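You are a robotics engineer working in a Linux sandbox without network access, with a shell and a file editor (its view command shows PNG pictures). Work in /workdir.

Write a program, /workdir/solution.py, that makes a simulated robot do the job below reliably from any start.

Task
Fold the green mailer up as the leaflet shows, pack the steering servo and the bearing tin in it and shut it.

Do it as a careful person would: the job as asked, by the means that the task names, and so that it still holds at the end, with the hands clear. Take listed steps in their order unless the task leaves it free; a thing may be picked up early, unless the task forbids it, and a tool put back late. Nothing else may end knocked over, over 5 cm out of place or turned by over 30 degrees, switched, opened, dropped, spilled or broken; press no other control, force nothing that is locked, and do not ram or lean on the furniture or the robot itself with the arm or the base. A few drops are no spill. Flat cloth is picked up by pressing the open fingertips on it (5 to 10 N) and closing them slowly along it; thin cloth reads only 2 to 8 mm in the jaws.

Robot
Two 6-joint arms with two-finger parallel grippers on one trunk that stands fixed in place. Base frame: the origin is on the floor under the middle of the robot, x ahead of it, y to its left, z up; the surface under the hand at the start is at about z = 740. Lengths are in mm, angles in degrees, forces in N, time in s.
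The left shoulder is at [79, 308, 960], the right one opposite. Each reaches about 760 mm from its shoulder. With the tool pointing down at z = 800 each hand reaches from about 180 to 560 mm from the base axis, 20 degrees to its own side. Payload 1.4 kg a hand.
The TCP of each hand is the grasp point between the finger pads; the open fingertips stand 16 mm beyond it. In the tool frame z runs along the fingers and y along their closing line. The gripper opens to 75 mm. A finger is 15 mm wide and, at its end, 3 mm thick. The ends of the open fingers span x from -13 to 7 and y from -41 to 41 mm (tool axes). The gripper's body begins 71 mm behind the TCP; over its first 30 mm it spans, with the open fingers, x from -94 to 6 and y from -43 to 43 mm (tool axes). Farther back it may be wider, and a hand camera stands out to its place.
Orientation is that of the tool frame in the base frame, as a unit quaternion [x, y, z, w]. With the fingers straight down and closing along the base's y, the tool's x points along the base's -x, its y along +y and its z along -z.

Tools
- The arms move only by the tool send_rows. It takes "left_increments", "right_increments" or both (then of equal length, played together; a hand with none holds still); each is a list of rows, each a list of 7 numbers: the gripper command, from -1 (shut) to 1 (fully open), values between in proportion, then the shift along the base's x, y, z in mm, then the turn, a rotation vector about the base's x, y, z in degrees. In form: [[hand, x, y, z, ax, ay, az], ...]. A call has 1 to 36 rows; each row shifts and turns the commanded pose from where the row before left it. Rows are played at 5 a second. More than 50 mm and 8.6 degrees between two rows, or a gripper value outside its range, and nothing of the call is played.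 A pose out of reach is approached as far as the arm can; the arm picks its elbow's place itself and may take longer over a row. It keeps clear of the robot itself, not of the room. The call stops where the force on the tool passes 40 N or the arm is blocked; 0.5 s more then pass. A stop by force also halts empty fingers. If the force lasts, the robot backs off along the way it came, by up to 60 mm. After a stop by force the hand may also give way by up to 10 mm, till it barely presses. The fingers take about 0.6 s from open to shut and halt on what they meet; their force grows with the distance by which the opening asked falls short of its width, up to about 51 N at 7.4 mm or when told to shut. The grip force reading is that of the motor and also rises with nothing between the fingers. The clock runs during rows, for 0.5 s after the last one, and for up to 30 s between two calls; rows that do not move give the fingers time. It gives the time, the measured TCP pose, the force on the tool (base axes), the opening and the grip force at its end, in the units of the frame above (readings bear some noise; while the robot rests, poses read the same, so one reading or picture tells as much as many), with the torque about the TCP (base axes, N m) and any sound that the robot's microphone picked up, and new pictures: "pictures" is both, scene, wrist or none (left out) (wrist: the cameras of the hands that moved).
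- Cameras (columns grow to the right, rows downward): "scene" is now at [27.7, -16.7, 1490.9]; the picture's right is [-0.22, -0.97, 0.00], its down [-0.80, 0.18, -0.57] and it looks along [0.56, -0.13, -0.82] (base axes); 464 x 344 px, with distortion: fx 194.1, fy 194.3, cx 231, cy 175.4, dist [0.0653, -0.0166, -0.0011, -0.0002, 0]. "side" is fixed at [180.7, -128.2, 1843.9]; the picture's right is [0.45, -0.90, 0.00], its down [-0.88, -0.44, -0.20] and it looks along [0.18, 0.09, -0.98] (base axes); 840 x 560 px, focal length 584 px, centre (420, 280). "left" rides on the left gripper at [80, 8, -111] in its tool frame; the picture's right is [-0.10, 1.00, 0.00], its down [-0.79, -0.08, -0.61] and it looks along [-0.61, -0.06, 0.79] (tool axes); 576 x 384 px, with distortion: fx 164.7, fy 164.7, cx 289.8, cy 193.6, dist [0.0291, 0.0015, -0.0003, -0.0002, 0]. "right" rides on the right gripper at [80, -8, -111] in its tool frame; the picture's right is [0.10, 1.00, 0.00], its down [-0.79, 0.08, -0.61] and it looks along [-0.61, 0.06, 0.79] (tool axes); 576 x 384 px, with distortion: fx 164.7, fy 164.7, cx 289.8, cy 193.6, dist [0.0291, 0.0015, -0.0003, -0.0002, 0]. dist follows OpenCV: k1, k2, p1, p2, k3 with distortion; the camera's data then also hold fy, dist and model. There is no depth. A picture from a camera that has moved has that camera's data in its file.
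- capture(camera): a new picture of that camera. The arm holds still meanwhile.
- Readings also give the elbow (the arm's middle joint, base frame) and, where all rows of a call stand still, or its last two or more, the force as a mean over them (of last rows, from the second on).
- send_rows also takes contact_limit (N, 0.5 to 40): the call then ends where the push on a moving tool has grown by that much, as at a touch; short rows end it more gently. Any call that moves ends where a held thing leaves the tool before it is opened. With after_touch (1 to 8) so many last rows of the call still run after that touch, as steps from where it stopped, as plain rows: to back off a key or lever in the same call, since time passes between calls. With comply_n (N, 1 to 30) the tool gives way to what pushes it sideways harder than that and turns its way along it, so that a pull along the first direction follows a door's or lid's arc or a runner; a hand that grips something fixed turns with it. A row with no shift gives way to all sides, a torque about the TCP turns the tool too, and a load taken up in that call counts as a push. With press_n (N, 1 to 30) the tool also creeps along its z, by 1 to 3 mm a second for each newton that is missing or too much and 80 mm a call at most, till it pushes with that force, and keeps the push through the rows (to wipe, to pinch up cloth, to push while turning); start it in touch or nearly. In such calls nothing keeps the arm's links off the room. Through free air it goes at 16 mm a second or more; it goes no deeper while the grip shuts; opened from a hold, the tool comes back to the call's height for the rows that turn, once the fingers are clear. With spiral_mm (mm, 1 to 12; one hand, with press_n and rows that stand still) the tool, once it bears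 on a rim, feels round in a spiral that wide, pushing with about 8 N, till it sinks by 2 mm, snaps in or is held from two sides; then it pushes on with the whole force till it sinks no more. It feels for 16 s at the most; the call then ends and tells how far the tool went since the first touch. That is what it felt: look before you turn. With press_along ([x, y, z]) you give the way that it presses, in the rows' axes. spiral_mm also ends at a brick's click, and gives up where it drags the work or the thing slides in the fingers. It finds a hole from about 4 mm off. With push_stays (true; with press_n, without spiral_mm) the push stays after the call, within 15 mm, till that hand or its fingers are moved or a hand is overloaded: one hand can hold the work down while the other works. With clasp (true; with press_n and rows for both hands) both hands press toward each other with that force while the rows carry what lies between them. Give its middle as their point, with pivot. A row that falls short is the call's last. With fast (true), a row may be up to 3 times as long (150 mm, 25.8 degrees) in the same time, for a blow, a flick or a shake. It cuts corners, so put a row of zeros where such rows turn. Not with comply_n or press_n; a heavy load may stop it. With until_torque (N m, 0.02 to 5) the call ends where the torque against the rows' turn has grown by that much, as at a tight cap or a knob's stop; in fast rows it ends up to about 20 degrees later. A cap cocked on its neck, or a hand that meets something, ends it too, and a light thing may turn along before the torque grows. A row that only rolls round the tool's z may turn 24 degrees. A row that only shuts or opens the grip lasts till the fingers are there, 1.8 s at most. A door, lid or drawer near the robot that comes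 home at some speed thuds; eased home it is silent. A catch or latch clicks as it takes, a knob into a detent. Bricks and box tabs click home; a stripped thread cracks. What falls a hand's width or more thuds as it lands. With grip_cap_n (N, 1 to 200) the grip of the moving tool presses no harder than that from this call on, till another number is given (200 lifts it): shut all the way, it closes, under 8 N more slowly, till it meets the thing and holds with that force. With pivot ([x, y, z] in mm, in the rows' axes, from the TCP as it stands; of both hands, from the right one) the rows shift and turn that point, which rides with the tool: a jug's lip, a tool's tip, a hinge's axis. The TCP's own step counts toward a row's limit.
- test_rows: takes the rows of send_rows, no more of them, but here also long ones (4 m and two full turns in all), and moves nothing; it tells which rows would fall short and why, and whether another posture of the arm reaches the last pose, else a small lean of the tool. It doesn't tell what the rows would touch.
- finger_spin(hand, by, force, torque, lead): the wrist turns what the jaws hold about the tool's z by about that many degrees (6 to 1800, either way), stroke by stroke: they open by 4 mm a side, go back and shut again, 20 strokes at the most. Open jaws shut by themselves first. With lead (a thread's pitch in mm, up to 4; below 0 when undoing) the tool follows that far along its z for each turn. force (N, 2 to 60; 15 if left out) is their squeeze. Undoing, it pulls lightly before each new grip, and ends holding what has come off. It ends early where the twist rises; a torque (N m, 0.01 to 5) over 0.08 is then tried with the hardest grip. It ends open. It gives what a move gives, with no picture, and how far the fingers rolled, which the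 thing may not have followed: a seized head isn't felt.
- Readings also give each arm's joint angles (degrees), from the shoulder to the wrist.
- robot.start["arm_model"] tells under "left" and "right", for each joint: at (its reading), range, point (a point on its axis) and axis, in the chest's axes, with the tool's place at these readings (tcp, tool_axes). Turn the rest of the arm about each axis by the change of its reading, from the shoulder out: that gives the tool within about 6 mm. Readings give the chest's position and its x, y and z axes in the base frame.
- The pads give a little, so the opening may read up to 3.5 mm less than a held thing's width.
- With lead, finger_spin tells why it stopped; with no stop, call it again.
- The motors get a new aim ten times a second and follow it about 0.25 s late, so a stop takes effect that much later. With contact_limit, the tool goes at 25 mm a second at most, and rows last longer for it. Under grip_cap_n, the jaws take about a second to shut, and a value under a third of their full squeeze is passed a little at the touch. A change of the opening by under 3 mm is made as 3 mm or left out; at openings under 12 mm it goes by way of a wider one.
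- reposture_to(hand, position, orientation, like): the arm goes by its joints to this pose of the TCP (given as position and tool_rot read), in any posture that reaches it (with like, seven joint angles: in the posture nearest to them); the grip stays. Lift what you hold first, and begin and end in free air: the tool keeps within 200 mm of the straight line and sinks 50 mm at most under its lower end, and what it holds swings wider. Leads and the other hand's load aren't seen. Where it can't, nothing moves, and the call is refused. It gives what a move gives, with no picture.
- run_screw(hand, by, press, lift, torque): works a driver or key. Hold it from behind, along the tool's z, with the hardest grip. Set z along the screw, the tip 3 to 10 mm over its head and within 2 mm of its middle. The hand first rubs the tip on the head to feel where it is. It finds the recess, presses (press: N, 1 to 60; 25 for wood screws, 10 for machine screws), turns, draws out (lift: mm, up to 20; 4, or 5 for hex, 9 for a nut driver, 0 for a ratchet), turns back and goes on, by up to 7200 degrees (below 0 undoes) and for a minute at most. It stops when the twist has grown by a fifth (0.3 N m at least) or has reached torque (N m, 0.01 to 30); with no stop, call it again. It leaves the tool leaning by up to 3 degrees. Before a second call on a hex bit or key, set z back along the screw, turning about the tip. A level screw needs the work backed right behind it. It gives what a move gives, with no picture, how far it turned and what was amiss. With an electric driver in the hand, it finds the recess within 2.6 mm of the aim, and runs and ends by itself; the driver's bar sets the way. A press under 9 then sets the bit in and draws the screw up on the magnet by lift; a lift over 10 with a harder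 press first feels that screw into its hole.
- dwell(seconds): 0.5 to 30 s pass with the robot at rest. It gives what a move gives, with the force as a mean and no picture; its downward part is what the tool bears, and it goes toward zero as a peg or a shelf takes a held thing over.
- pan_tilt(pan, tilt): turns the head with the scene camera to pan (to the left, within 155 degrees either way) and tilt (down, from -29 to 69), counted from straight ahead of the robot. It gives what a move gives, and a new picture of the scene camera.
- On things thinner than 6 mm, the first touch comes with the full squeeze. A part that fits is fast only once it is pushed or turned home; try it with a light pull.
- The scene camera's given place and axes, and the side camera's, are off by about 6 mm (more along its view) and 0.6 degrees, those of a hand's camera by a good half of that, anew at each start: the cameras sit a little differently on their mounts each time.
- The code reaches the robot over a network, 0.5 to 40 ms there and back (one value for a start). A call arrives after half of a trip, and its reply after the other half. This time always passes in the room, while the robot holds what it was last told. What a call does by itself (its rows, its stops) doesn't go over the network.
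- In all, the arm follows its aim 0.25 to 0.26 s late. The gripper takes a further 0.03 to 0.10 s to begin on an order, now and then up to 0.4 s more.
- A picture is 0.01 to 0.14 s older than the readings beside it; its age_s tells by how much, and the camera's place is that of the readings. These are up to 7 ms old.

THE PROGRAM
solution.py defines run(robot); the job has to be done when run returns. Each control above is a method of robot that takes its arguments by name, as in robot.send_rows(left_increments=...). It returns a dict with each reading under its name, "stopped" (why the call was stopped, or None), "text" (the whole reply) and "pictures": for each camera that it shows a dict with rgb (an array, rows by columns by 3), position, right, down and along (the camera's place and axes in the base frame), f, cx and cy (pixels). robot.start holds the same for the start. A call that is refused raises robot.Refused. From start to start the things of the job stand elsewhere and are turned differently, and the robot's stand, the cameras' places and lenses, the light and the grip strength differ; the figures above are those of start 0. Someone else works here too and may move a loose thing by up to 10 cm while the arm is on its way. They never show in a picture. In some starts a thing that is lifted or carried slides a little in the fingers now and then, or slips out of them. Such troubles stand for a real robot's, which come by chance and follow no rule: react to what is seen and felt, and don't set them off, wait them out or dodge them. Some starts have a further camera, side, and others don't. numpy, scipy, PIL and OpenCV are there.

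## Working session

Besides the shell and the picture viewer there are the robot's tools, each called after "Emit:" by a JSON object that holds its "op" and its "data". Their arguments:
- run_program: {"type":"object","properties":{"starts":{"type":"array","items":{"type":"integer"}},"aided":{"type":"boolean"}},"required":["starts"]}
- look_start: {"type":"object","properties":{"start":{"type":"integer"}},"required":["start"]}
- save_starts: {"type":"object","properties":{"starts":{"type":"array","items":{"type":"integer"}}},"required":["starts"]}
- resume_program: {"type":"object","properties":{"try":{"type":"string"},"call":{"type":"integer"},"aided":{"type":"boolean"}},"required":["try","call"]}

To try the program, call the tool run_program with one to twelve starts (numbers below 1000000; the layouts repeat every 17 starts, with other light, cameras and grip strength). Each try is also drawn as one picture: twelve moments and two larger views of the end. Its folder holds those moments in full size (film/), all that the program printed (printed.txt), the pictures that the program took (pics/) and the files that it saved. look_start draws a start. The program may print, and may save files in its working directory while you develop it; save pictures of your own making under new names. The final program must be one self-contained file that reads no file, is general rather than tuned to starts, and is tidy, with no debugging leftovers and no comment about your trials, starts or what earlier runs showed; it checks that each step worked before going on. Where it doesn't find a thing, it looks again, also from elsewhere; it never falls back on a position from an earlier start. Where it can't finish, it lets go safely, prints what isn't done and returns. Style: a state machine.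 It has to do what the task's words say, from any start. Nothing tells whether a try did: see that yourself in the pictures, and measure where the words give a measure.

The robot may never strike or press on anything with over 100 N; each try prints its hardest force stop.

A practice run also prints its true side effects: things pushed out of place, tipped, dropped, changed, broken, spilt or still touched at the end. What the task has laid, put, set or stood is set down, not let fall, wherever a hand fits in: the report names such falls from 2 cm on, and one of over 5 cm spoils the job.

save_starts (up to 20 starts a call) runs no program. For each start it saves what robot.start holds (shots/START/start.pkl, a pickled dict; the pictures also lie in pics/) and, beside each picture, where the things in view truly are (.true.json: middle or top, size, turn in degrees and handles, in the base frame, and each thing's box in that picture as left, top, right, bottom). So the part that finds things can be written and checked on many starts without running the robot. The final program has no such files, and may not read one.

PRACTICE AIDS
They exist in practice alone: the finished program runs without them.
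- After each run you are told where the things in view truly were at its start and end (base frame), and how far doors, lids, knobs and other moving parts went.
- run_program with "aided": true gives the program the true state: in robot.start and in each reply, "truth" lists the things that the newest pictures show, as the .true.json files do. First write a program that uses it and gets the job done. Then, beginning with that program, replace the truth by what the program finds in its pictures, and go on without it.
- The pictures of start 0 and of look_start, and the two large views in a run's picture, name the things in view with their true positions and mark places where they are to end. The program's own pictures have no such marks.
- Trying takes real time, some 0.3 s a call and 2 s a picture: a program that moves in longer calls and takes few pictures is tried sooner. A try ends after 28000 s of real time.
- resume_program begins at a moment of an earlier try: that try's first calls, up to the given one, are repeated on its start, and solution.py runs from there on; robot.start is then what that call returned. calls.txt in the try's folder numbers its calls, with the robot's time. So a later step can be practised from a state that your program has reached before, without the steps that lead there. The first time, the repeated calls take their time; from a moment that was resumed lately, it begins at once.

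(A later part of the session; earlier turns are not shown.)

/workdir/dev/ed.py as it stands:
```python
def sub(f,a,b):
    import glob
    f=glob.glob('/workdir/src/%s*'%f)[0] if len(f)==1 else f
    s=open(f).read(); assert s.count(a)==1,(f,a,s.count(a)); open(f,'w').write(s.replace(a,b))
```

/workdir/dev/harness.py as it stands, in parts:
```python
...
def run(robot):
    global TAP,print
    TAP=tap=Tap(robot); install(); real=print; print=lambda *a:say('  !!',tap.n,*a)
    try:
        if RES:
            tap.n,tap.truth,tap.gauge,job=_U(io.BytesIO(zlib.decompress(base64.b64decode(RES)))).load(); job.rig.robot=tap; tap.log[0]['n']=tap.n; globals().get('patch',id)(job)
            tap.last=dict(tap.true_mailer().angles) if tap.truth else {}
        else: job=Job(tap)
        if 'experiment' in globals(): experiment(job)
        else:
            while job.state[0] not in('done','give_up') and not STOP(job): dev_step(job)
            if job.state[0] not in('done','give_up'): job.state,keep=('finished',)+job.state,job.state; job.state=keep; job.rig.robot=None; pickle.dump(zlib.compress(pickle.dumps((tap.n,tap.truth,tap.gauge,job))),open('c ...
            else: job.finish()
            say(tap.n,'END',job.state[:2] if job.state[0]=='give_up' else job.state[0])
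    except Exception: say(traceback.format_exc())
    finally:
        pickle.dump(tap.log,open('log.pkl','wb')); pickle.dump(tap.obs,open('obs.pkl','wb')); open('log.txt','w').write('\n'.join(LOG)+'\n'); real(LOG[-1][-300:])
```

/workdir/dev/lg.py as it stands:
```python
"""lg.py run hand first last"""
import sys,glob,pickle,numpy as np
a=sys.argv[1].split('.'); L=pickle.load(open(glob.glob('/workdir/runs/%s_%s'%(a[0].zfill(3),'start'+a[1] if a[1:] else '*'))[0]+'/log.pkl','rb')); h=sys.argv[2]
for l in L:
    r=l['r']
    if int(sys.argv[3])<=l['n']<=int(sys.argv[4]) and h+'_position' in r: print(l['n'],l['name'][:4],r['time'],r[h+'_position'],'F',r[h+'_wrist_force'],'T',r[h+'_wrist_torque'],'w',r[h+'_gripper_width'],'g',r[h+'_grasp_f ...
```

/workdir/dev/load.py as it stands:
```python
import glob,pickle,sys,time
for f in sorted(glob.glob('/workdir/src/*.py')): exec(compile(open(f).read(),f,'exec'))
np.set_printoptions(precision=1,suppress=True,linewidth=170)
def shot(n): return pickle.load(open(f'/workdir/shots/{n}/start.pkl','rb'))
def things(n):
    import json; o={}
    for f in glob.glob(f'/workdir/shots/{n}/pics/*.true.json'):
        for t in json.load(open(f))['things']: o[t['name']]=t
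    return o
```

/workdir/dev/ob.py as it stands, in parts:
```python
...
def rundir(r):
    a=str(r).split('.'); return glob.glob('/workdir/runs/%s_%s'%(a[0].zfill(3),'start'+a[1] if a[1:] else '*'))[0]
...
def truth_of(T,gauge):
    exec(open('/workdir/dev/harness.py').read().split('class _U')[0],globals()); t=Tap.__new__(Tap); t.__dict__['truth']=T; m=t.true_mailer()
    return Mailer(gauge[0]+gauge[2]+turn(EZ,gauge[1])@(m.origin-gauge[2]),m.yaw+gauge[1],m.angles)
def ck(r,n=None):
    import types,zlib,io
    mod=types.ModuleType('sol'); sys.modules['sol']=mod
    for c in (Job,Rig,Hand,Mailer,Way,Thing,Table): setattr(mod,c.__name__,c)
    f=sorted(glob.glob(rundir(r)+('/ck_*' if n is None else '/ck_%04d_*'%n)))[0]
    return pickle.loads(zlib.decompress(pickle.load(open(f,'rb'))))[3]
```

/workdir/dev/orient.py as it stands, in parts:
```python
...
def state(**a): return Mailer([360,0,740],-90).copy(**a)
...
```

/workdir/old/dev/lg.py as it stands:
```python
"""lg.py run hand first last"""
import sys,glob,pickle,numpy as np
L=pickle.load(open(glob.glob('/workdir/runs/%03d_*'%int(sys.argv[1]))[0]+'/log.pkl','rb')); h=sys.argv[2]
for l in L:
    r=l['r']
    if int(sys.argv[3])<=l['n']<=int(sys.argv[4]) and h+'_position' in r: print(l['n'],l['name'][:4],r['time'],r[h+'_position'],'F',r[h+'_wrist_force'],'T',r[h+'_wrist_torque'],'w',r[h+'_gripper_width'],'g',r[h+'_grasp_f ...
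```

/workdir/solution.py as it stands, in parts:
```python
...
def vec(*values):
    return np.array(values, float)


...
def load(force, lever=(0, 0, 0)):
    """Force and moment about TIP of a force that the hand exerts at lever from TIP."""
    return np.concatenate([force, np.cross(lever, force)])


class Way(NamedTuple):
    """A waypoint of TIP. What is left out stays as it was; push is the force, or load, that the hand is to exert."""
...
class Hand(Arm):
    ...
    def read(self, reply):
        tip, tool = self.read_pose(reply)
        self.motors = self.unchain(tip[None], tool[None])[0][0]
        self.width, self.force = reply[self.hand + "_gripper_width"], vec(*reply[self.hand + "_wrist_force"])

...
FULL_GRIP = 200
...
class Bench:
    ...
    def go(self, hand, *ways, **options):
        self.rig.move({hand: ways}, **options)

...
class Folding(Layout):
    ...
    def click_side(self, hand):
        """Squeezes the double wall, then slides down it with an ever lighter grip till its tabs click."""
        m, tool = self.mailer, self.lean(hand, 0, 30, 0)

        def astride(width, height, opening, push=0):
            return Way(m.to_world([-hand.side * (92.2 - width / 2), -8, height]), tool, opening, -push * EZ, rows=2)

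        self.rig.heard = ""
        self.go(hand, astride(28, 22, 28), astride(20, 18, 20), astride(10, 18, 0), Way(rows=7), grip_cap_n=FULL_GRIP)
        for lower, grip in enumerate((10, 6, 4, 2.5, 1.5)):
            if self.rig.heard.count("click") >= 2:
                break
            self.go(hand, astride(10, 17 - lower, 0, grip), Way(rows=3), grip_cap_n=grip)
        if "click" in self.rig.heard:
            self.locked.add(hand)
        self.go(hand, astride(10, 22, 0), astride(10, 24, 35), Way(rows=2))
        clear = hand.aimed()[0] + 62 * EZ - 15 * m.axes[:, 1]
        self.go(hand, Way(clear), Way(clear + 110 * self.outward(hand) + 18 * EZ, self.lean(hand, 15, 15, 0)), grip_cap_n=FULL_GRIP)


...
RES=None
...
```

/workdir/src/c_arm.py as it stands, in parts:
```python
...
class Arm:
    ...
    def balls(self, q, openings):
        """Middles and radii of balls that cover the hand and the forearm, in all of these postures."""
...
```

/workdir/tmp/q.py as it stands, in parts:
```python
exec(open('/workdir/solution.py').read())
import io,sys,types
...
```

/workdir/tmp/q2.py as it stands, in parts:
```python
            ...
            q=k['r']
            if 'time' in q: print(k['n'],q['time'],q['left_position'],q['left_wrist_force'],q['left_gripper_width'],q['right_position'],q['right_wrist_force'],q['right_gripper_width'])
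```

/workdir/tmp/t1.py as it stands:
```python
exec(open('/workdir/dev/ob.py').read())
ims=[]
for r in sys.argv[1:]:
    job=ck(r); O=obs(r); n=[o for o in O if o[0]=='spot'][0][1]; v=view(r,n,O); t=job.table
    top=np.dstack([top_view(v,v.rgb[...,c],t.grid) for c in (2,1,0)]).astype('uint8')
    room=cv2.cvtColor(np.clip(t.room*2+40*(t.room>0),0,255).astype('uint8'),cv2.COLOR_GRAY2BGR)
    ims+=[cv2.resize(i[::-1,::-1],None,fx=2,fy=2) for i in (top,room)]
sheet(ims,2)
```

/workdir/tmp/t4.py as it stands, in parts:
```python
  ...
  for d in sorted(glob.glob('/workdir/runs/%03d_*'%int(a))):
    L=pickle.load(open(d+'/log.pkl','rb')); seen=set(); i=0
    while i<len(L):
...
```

```bash
cd /workdir && exec 2>&1; cat > dev/mk.py <<'E'
"""mk.py [-r run.start:call ...] [-x 'python code' | -f file] | final : builds solution.py"""
import sys,glob,pickle,base64,re
a=sys.argv[1:]; files=sorted(glob.glob('/workdir/src/*.py'))
if a==['final']: open('/workdir/solution.py','w').write(''.join(open(f).read() for f in files)); sys.exit()
res={}; post=''
for x in a:
    m=re.fullmatch(r'(\d+)\.(\d+):(\d+)',x)
    if m:
        d='/workdir/runs/%03d_start%s'%(int(m[1]),m[2]); f=sorted(glob.glob(d+'/ck_%04d_*'%int(m[3])))[0]
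        L=pickle.load(open(d+'/log.pkl','rb')); l=[l['r'] for l in L if l['n']<=int(m[3]) and 'left_position' in l['r']][-1]
        res[(l['time'],*l['left_position'],*l['right_position'])]=base64.b64encode(pickle.load(open(f,'rb')))
if '-f' in a: post+=open(a[a.index('-f')+1]).read()
if '-x' in a: post+=a[a.index('-x')+1]+'\n'
open('/workdir/solution.py','w').write(''.join(open(f).read() for f in files if 'z_run' not in f)+'RES=%r\n'%res+open('/workdir/dev/harness.py').read()+post)
E
python3 - <<'E'
exec(open('/workdir/dev/ed.py').read())
sub('/workdir/dev/harness.py',"base64.b64decode(RES)","base64.b64decode(RES[min(RES,key=lambda k:norm(vec(*k)-vec(robot.start['time'],*robot.start['left_position'],*robot.start['right_position'])))])")
sub('h','''        self.go(hand, astride(28, 22, 28), astride(20, 18, 20), astride(10, 18, 0), Way(rows=7), grip_cap_n=FULL_GRIP)
        for lower, grip in enumerate((10, 6, 4, 2.5, 1.5)):
            if self.rig.heard.count("click") >= 2:
                break
            self.go(hand, astride(10, 17 - lower, 0, grip), Way(rows=3), grip_cap_n=grip)
''','''        self.go(hand, astride(28, 22, 28), astride(20, 22, 20), astride(10, 22, 0), Way(rows=5), grip_cap_n=FULL_GRIP)
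        for grip in (8, 12, 5):
            self.go(hand, astride(10, 22, 0, 1.5 * grip), astride(10, 12, 0, 2 * grip)._replace(rows=6), Way(rows=2), grip_cap_n=grip)
            if self.rig.heard.count("click") >= 2:
                break
            self.go(hand, astride(10, 14, 0), astride(14, 14, 14), astride(14, 22, 14), astride(10, 22, 0), Way(rows=3))
''')
E
cat > tmp/x.py <<'E'
TRACE=('click_side',)
STOP=lambda job: job.state[0] not in('make_side','inspect') or job.n>=2
def patch(job):
    job.n=0; st=job.step
_d=dev_step
def dev_step(job): _d(job); job.n+=1
E
python3 dev/mk.py 65.16:336 65.14:301 -f tmp/x.py
```

```text
(no output)
```

Emit:
{"op": "resume_program", "data": {"try": "065_start16", "call": 336, "aided": true}}

```text
start 16: the program ran to its end; ended at 774 s after 45 calls; force stops 0; side effects: none; picture: runs/066_start16/film.png
truly, at the start (base frame, mm): green mailer middle [246.0, -22.0, 741.0], turned -122.0 degrees; steering servo middle [349.0, 315.0, 750.0], turned -114.0 degrees; green mailer inside top [249.0, -24.0, 743.0], turned -122.0 degrees; bearing tin middle [337.0, -327.0, 748.0], turned -58.0 degrees; green mailer right lid wing middle [332.0, -196.0, 741.0], turned to 0.0 degrees (shut 90.0, open 0.0); green mailer left inner wall middle [345.0, 135.0, 741.0], turned to 0.0 degrees (shut 90.0, open 0.0); green mailer lid middle [386.0, -110.0, 741.0], turned to -0.0 degrees (shut 90.0, open 0.0); green mailer left wall top middle [328.0, 108.0, 741.0], turned to 0.0 degrees (shut 90.0, open 0.0); green mailer tuck flap middle [452.0, -152.0, 741.0], turned to -0.0 degrees (shut 90.0, open 0.0); green mailer right back ear middle [256.0, -160.0, 741.0], turned to 0.0 degrees (shut 90.0, open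 0.0); green mailer left outer wall middle [310.0, 80.0, 741.0], turned to -0.0 degrees (shut 90.0, open 0.0); green mailer back wall middle [317.0, -67.0, 741.0], turned to -0.0 degrees (shut 90.0, open 0.0); green mailer left front ear middle [236.0, 116.0, 741.0], turned to -0.0 degrees (shut 90.0, open 0.0); green mailer left back ear middle [375.0, 28.0, 741.0], turned to 0.0 degrees (shut 90.0, open 0.0); green mailer left lid wing middle [440.0, -25.0, 741.0], turned to 0.0 degrees (shut 90.0, open 0.0); green mailer right outer wall middle [182.0, -124.0, 741.0], turned to -0.0 degrees (shut 90.0, open 0.0)
truly, at the end (base frame, mm): green mailer middle [400.0, 1.0, 741.0], turned -88.0 degrees; steering servo middle [416.0, 461.0, 750.0], turned -177.0 degrees; green mailer inside top [404.0, 1.0, 743.0], turned -88.0 degrees; bearing tin middle [409.0, -453.0, 748.0], turned -119.0 degrees; green mailer right lid wing middle [457.0, -98.0, 853.0], turned to 1.4 degrees (shut 90.0, open 0.0); green mailer left inner wall middle [394.0, 186.0, 742.0], turned to -0.0 degrees (shut 90.0, open 0.0); green mailer left lid wing middle [451.0, 104.0, 853.0], turned to 1.1 degrees (shut 90.0, open 0.0); green mailer left wall top middle [395.0, 154.0, 742.0], turned to -0.0 degrees (shut 90.0, open 0.0); green mailer left outer wall middle [396.0, 121.0, 742.0], turned to 0.4 degrees (shut 90.0, open 0.0); green mailer left front ear middle [366.0, 89.0, 770.0], turned to 85.0 degrees (shut 90.0, open 0.0); green mailer right wall top middle [403.0, -87.0, 801.0], turned to 83.9 degrees (shut 90.0, open 0.0); green mailer left back ear middle [429.0, 91.0, 770.0], turned to 84.9 degrees (shut 90.0, open 0.0); green mailer right back ear middle [435.0, -86.0, 770.0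], turned to 89.5 degrees (shut 90.0, open 0.0); green mailer right outer wall middle [403.0, -90.0, 771.0], turned to 89.5 degrees (shut 90.0, open 0.0); green mailer right inner wall middle [403.0, -83.0, 772.0], turned to 95.4 degrees (shut 90.0, open 0.0); green mailer lid middle [454.0, 3.0, 853.0], turned to 4.4 degrees (shut 90.0, open 0.0)
truly, parts that move: green mailer right lid wing turns from 90 (shut) to 0 (open) degrees: 0 at the start, 0 to 1.6 on the way, 1.4 at the end; green mailer left inner wall turns from 90 (shut) to 0 (open) degrees: 0 at the start, 0 to 0 on the way, -0 at the end; green mailer lid turns from 90 (shut) to 0 (open) degrees: -0 at the start, -0 to 16.6 on the way, 4.4 at the end; green mailer left wall top turns from 90 (shut) to 0 (open) degrees: 0 at the start, -0.1 to 0 on the way, -0 at the end; green mailer tuck flap turns from 90 (shut) to 0 (open) degrees: -0 at the start, -0 to 2.9 on the way, 1 at the end; green mailer right back ear turns from 90 (shut) to 0 (open) degrees: 0 at the start, -12.1 to 141.5 on the way, 89.5 at the end; green mailer left outer wall turns from 90 (shut) to 0 (open) degrees: -0 at the start, -0 to 1.2 on the way, 0.4 at the end; green mailer back wall turns from 90 (shut) to 0 (open) degrees: -0 at the start, -0.1 to 87.9 on the way, 87.9 at the end
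381 END make_side
```

Emit:
{"op": "resume_program", "data": {"try": "065_start14", "call": 301, "aided": true}}

```text
start 14: the program ran to its end; ended at 708 s after 45 calls; force stops 0; side effects: none; picture: runs/067_start14/film.png
truly, at the start (base frame, mm): green mailer middle [299.0, -6.0, 741.0], turned -118.0 degrees; steering servo middle [337.0, 376.0, 750.0], turned -106.0 degrees; green mailer inside top [302.0, -7.0, 743.0], turned -118.0 degrees; bearing tin middle [358.0, -277.0, 748.0], turned -97.0 degrees; green mailer right back ear middle [320.0, -142.0, 741.0], turned to 0.0 degrees (shut 90.0, open 0.0); green mailer right outer wall middle [243.0, -112.0, 741.0], turned to -0.0 degrees (shut 90.0, open 0.0); green mailer right wall top middle [227.0, -141.0, 741.0], turned to 0.0 degrees (shut 90.0, open 0.0); green mailer back wall middle [373.0, -44.0, 741.0], turned to -0.0 degrees (shut 90.0, open 0.0); green mailer right lid wing middle [399.0, -172.0, 741.0], turned to 0.0 degrees (shut 90.0, open 0.0); green mailer right inner wall middle [212.0, -170.0, 741.0], turned to 0.0 degrees (shut 90.0, open 0.0); green mailer left front ear middle [278.0, 131.0, 741.0], turned to -0.0 degrees (shut 90.0, open 0.0); green mailer lid middle [445.0, -82.0, 741.0], turned to -0.0 degrees (shut 90.0, open 0.0); green mailer right front ear middle [174.0, -66.0, 741.0], turned to -0.0 degrees (shut 90.0, open 0.0); green mailer left wall top middle [370.0, 130.0, 741.0], turned to 0.0 degrees (shut 90.0, open 0.0); green mailer left outer wall middle [355.0, 101.0, 741.0], turned to -0.0 degrees (shut 90.0, open 0.0); green mailer left inner wall middle [385.0, 159.0, 741.0], turned to 0.0 degrees (shut 90.0, open 0.0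)
truly, at the end (base frame, mm): green mailer middle [403.0, 2.0, 741.0], turned -88.0 degrees; steering servo middle [408.0, 453.0, 750.0], turned 180.0 degrees; green mailer inside top [407.0, 2.0, 743.0], turned -88.0 degrees; bearing tin middle [403.0, -463.0, 748.0], turned -142.0 degrees; green mailer left inner wall middle [397.0, 188.0, 742.0], turned to -0.0 degrees (shut 90.0, open 0.0); green mailer right lid wing middle [464.0, -97.0, 853.0], turned to 1.4 degrees (shut 90.0, open 0.0); green mailer left lid wing middle [457.0, 105.0, 853.0], turned to 1.1 degrees (shut 90.0, open 0.0); green mailer left wall top middle [398.0, 156.0, 742.0], turned to -0.1 degrees (shut 90.0, open 0.0); green mailer left outer wall middle [399.0, 123.0, 742.0], turned to 0.4 degrees (shut 90.0, open 0.0); green mailer left front ear middle [368.0, 91.0, 771.0], turned to 84.6 degrees (shut 90.0, open 0.0); green mailer left back ear middle [431.0, 93.0, 771.0], turned to 85.5 degrees (shut 90.0, open 0.0); green mailer right wall top middle [406.0, -85.0, 801.0], turned to 79.1 degrees (shut 90.0, open 0.0); green mailer right back ear middle [438.0, -84.0, 771.0], turned to 89.5 degrees (shut 90.0, open 0.0); green mailer right outer wall middle [406.0, -89.0, 771.0], turned to 89.6 degrees (shut 90.0, open 0.0); green mailer right inner wall middle [406.0, -82.0, 773.0], turned to 100.1 degrees (shut 90.0, open 0.0); green mailer right front ear middle [375.0, -86.0, 771.0], turned to 89.5 degrees (shut 90.0, open 0.0)
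truly, parts that move: green mailer right back ear turns from 90 (shut) to 0 (open) degrees: 0 at the start, -9.9 to 138.4 on the way, 89.5 at the end; green mailer right outer wall turns from 90 (shut) to 0 (open) degrees: -0 at the start, -0.2 to 90.4 on the way, 89.6 at the end; green mailer right wall top turns from 90 (shut) to 0 (open) degrees: 0 at the start, -2.6 to 83 on the way, 79.1 at the end; green mailer back wall turns from 90 (shut) to 0 (open) degrees: -0 at the start, -0 to 90.5 on the way, 87.8 at the end; green mailer right lid wing turns from 90 (shut) to 0 (open) degrees: 0 at the start, 0 to 2.1 on the way, 1.4 at the end; green mailer right inner wall turns from 90 (shut) to 0 (open) degrees: 0 at the start, -0.8 to 112.2 on the way, 100.1 at the end; green mailer left front ear turns from 90 (shut) to 0 (open) degrees: -0 at the start, -23.2 to 142.3 on the way, 84.6 at the end; green mailer lid turns from 90 (shut) to 0 (open) degrees: -0 at the start, -0.1 to 13 on the way, 0.1 at the end
346 END make_side
```

```bash
cd /workdir; cat runs/066*/log.txt runs/067*/log.txt
```

```text
336 make_side right
     (403,-2) -89 e(1,2) -0.1  front=84(+0) oR=20(+1)
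      370 click_side:8  R(88,-4,27) e(1,4,5) r(1,-0,0) F(-1,2,2) w8 back=84 oR=90 tR=69 iR=111 feR=90 beR=90 (406,2) -88 t0
    371 heard click, click
      372 click_side:10  R(87,-8,6) e(-0,0,-6) r(1,0,1) F(-1,1,14) w9 back=88 tR=85 iR=96 (406,1) -88 t0
      374 click_side:16  R(87,-8,24) e(-0,-0,0) r(0,1,0) F(0,-1,-2) w35 front=88 (405,0) -89 t3
      376 click_side:18  R(200,-17,105) e(3,6,1) r(1,-0,-1) F(-0,-5,-0) w35 (405,0) -89 t3
     (397,-4) -88 e(0,0) 0.2 
381 END make_side
301 make_side right
     (407,5) -89 e(2,-0) -0.1  front=84(+1) oR=20(+0)
      331 click_side:8  R(87,-7,24) e(0,1,2) r(0,0,-0) F(-3,4,-1) w9 back=83 oR=90 tR=68 iR=112 feR=90 beR=90 (406,2) -88 t0
      333 click_side:10  R(87,-6,22) e(0,2,10) r(1,0,1) F(1,-5,29) w9 (407,2) -88 t0
      335 click_side:13  R(87,-6,22) e(0,2,0) r(-0,0,0) F(-3,2,-0) w9 tR=70 iR=110 (406,2) -88 t0
    336 heard click, click
      337 click_side:10  R(89,-7,14) e(1,1,2) r(1,-0,1) F(2,-4,30) w10 back=87 tR=81 iR=100 (406,2) -88 t0
      339 click_side:16  R(90,-10,23) e(3,-2,-1) r(-1,-0,0) F(0,-1,-3) w35 front=87 tR=79 (406,2) -88 t2
      341 click_side:18  R(201,-20,104) e(4,3,-0) r(1,-1,-1) F(-0,-4,-0) w35 (406,2) -88 t2
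     (403,5) -88 e(0,-2) -0.3 
346 END make_side
```

```bash
cd /workdir && exec 2>&1; python3 dev/lg.py 65.7 right 389 396 | cut -c1-120; python3 dev/lg.py 65.7 right 429 432 | cut -c1-120; python3 dev/lg.py 65.2 right 117 120 | cut -c1-120; cat > tmp/t5.py <<'E'
exec(open('/workdir/dev/ob.py').read())
for r,ns in (('65.7',(393,394,403,430,432,434,436)),('65.2',(119,137)),('62.5',(543,))):
    job=ck(r); h=job.right; L={l['n']:l['r'] for l in pickle.load(open(rundir(r)+'/log.pkl','rb'))}
    for n in ns:
        h.read(L[n]); h.heading=np.zeros(6); m,rad=h.balls(h.motors[None],vec(h.width)); i=(m[:,1]-rad).argmin(); print(r,n,'min y %.0f'%(m[i,1]-rad[i]),m[i],i,len(m),L[n]['right_elbow'],(L[n]['stopped'] or '')[30:120])
for s in range(17): print(s,shot(s)['right_position'],shot(s)['left_position'],[round(t['centre'][1]) for n,t in things(s).items() if 'board' in n],end=' | ')
E
python3 tmp/t5.py; python3 tmp/t1.py 65.7 65.2 >/dev/null
```

```text
389 send 881.1 [470.0, -242.6, 883.5] F [-5.3, -1.6, 0.0] T [0.03, -0.06, 0.04] w 0.0 g 40.9 {} 
393 send 885.1 [393.3, -456.7, 845.4] F [-3.7, 4.7, -0.6] T [-0.09, -0.03, -0.06] w 70.3 g 0.1 {} 
394 send 886.2 [396.3, -455.8, 821.1] F [-0.1, 0.7, -1.7] T [-0.03, -0.07, 0.01] w 70.3 g 0.1 {} stopped in row 3 (right
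395 send 887.8 [394.3, -454.1, 826.5] F [-0.2, -1.3, -2.8] T [-0.02, -0.02, -0.01] w 73.4 g 0.1 {} 
396 send 891.4 [236.0, -443.6, 981.7] F [2.0, -0.2, -1.8] T [-0.01, -0.06, 0.06] w 73.4 g 0.1 {} 
429 send 943.0 [475.1, -248.0, 895.9] F [-5.7, 0.9, -0.4] T [-0.04, -0.05, -0.07] w 75.0 g 0.1 {} 
430 send 945.3 [422.5, -406.2, 942.2] F [2.6, -1.2, 1.2] T [-0.06, 0.02, 0.02] w 75.0 g 0.0 {} stopped in row 9 (right h
431 send 946.7 [425.1, -406.4, 939.9] F [2.0, -1.1, 0.1] T [0.05, 0.0, 0.03] w 75.0 g 0.1 {} 
432 send 948.7 [391.7, -409.8, 941.2] F [-4.1, 3.0, -1.8] T [0.12, 0.25, -0.01] w 75.0 g 0.0 {} stopped in row 7 (right 
117 send 203.9 [573.8, 65.8, 821.6] F [7.3, 5.5, -0.6] T [-0.01, 0.06, 0.05] w 0.0 g 34.5 {} 
118 send 205.5 [571.3, 63.6, 815.2] F [7.1, 4.3, 0.0] T [-0.04, 0.07, 0.08] w 0.0 g 34.7 {} 
119 send 210.0 [404.0, -424.2, 925.6] F [0.9, -1.4, 1.2] T [0.06, 0.05, 0.04] w 0.0 g 34.8 {} stopped in row 18 (right h
120 send 211.3 [405.9, -424.3, 925.5] F [0.6, -1.3, 1.0] T [0.06, 0.02, 0.05] w 0.0 g 35.3 {} 
65.7 393 min y -527 [ 260.6 -493.5  897.8] 20 29 [134.1, -344.9, 1214.9] 
65.7 394 min y -527 [ 263.4 -493.7  872. ] 20 29 [148.1, -353.1, 1210.9]  the arm was blocked (forearm on something outside); the commanded pose is now the measure
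65.7 403 min y -526 [ 262.4 -493.   886. ] 20 29 [140.1, -349.1, 1214.0]  the arm was blocked; the commanded pose is now the measured one
65.7 430 min y -549 [ 338.4 -516.4  993. ] 20 29 [189.9, -362.9, 1193.1]  the arm was blocked (forearm on something outside); the commanded pose is now the measure
65.7 432 min y -551 [ 309.6 -518.3  998.7] 20 29 [171.0, -357.9, 1201.9]  the arm was blocked; the commanded pose is now the measured one
65.7 434 min y -549 [ 280.7 -516.5 1016.3] 20 29 [159.0, -353.8, 1207.0]  the arm was blocked; the commanded pose is now the measured one
65.7 436 min y -549 [ 264.9 -515.8 1028.3] 20 29 [153.2, -351.1, 1209.8]  the arm was blocked (forearm on something outside); the commanded pose is now the measure
65.2 119 min y -545 [ 284.7 -511.6  971.5] 20 29 [121.2, -334.0, 1219.0] : the arm was blocked; the commanded pose is now the measured one
65.2 137 min y -545 [ 278.5 -511.6  965. ] 20 29 [117.0, -333.0, 1220.1] : the arm was blocked; the commanded pose is now the measured one
62.5 543 min y -595 [ 321.6 -561.7  974.6] 20 29 [166.0, -379.1, 1198.7] : the arm was blocked; the commanded pose is now the measured one
0 [216.1, -511.2, 974.3] [372.9, 446.8, 944.7] [412] | 1 [270.1, -577.3, 953.6] [263.9, 64.0, 1000.3] [] | 2 [269.4, -46.4, 984.7] [312.3, 245.8, 1023.7] [] | 3 [315.4, -104.1, 974.9] [239.7, 490.0, 1005.7] [] | 4 [302.3, -137.9, 997.8] [310.8, 117.2, 953.1] [] | 5 [270.7, -18.7, 952.2] [285.4, 273.1, 986.1] [] | 6 [242.2, -488.7, 994.2] [283.3, 436.2, 992.6] [] | 7 [263.4, -67.2, 1005.9] [261.2, 585.9, 953.2] [] | 8 [299.1, -257.9, 1026.2] [304.6, 385.3, 948.9] [] | 9 [320.8, -85.6, 954.0] [307.7, 544.3, 952.8] [] | 10 [316.4, -235.6, 952.1] [294.7, 404.0, 949.4] [] | 11 [289.9, -419.9, 951.4] [224.1, 494.0, 1021.5] [] | 12 [315.4, -532.9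, 953.0] [334.7, 509.0, 953.9] [] | 13 [316.7, -99.4, 952.6] [293.5, 156.6, 983.7] [] | 14 [309.6, -120.0, 952.2] [290.1, 162.6, 988.2] [] | 15 [289.3, -566.2, 956.6] [326.2, 81.4, 952.0] [] | 16 [359.6, -161.2, 951.9] [356.5, 173.7, 952.6] [] | 
```

View /workdir/tmp/a.png

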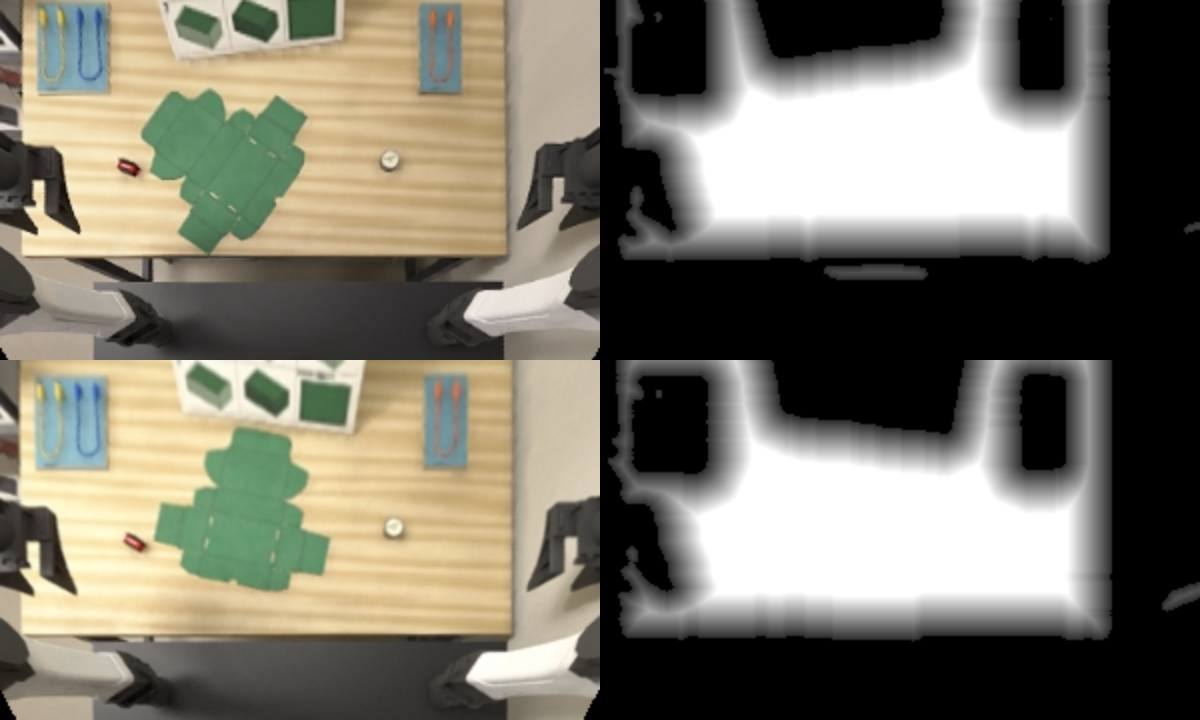

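```bash
cd /workdir && ls && wc -l src/*
```

```text
dev
old
pics
runs
shots
solution.py
src
start0
tmp
   62 src/a_base.py
  131 src/b_card.py
  121 src/c_arm.py
  326 src/d_sight.py
  228 src/e_rig.py
  185 src/f_bench.py
  132 src/g_flat.py
  219 src/h_fold.py
  141 src/i_lid.py
  107 src/j_pack.py
  134 src/k_job.py
    2 src/z_run.py
 1788 total
```

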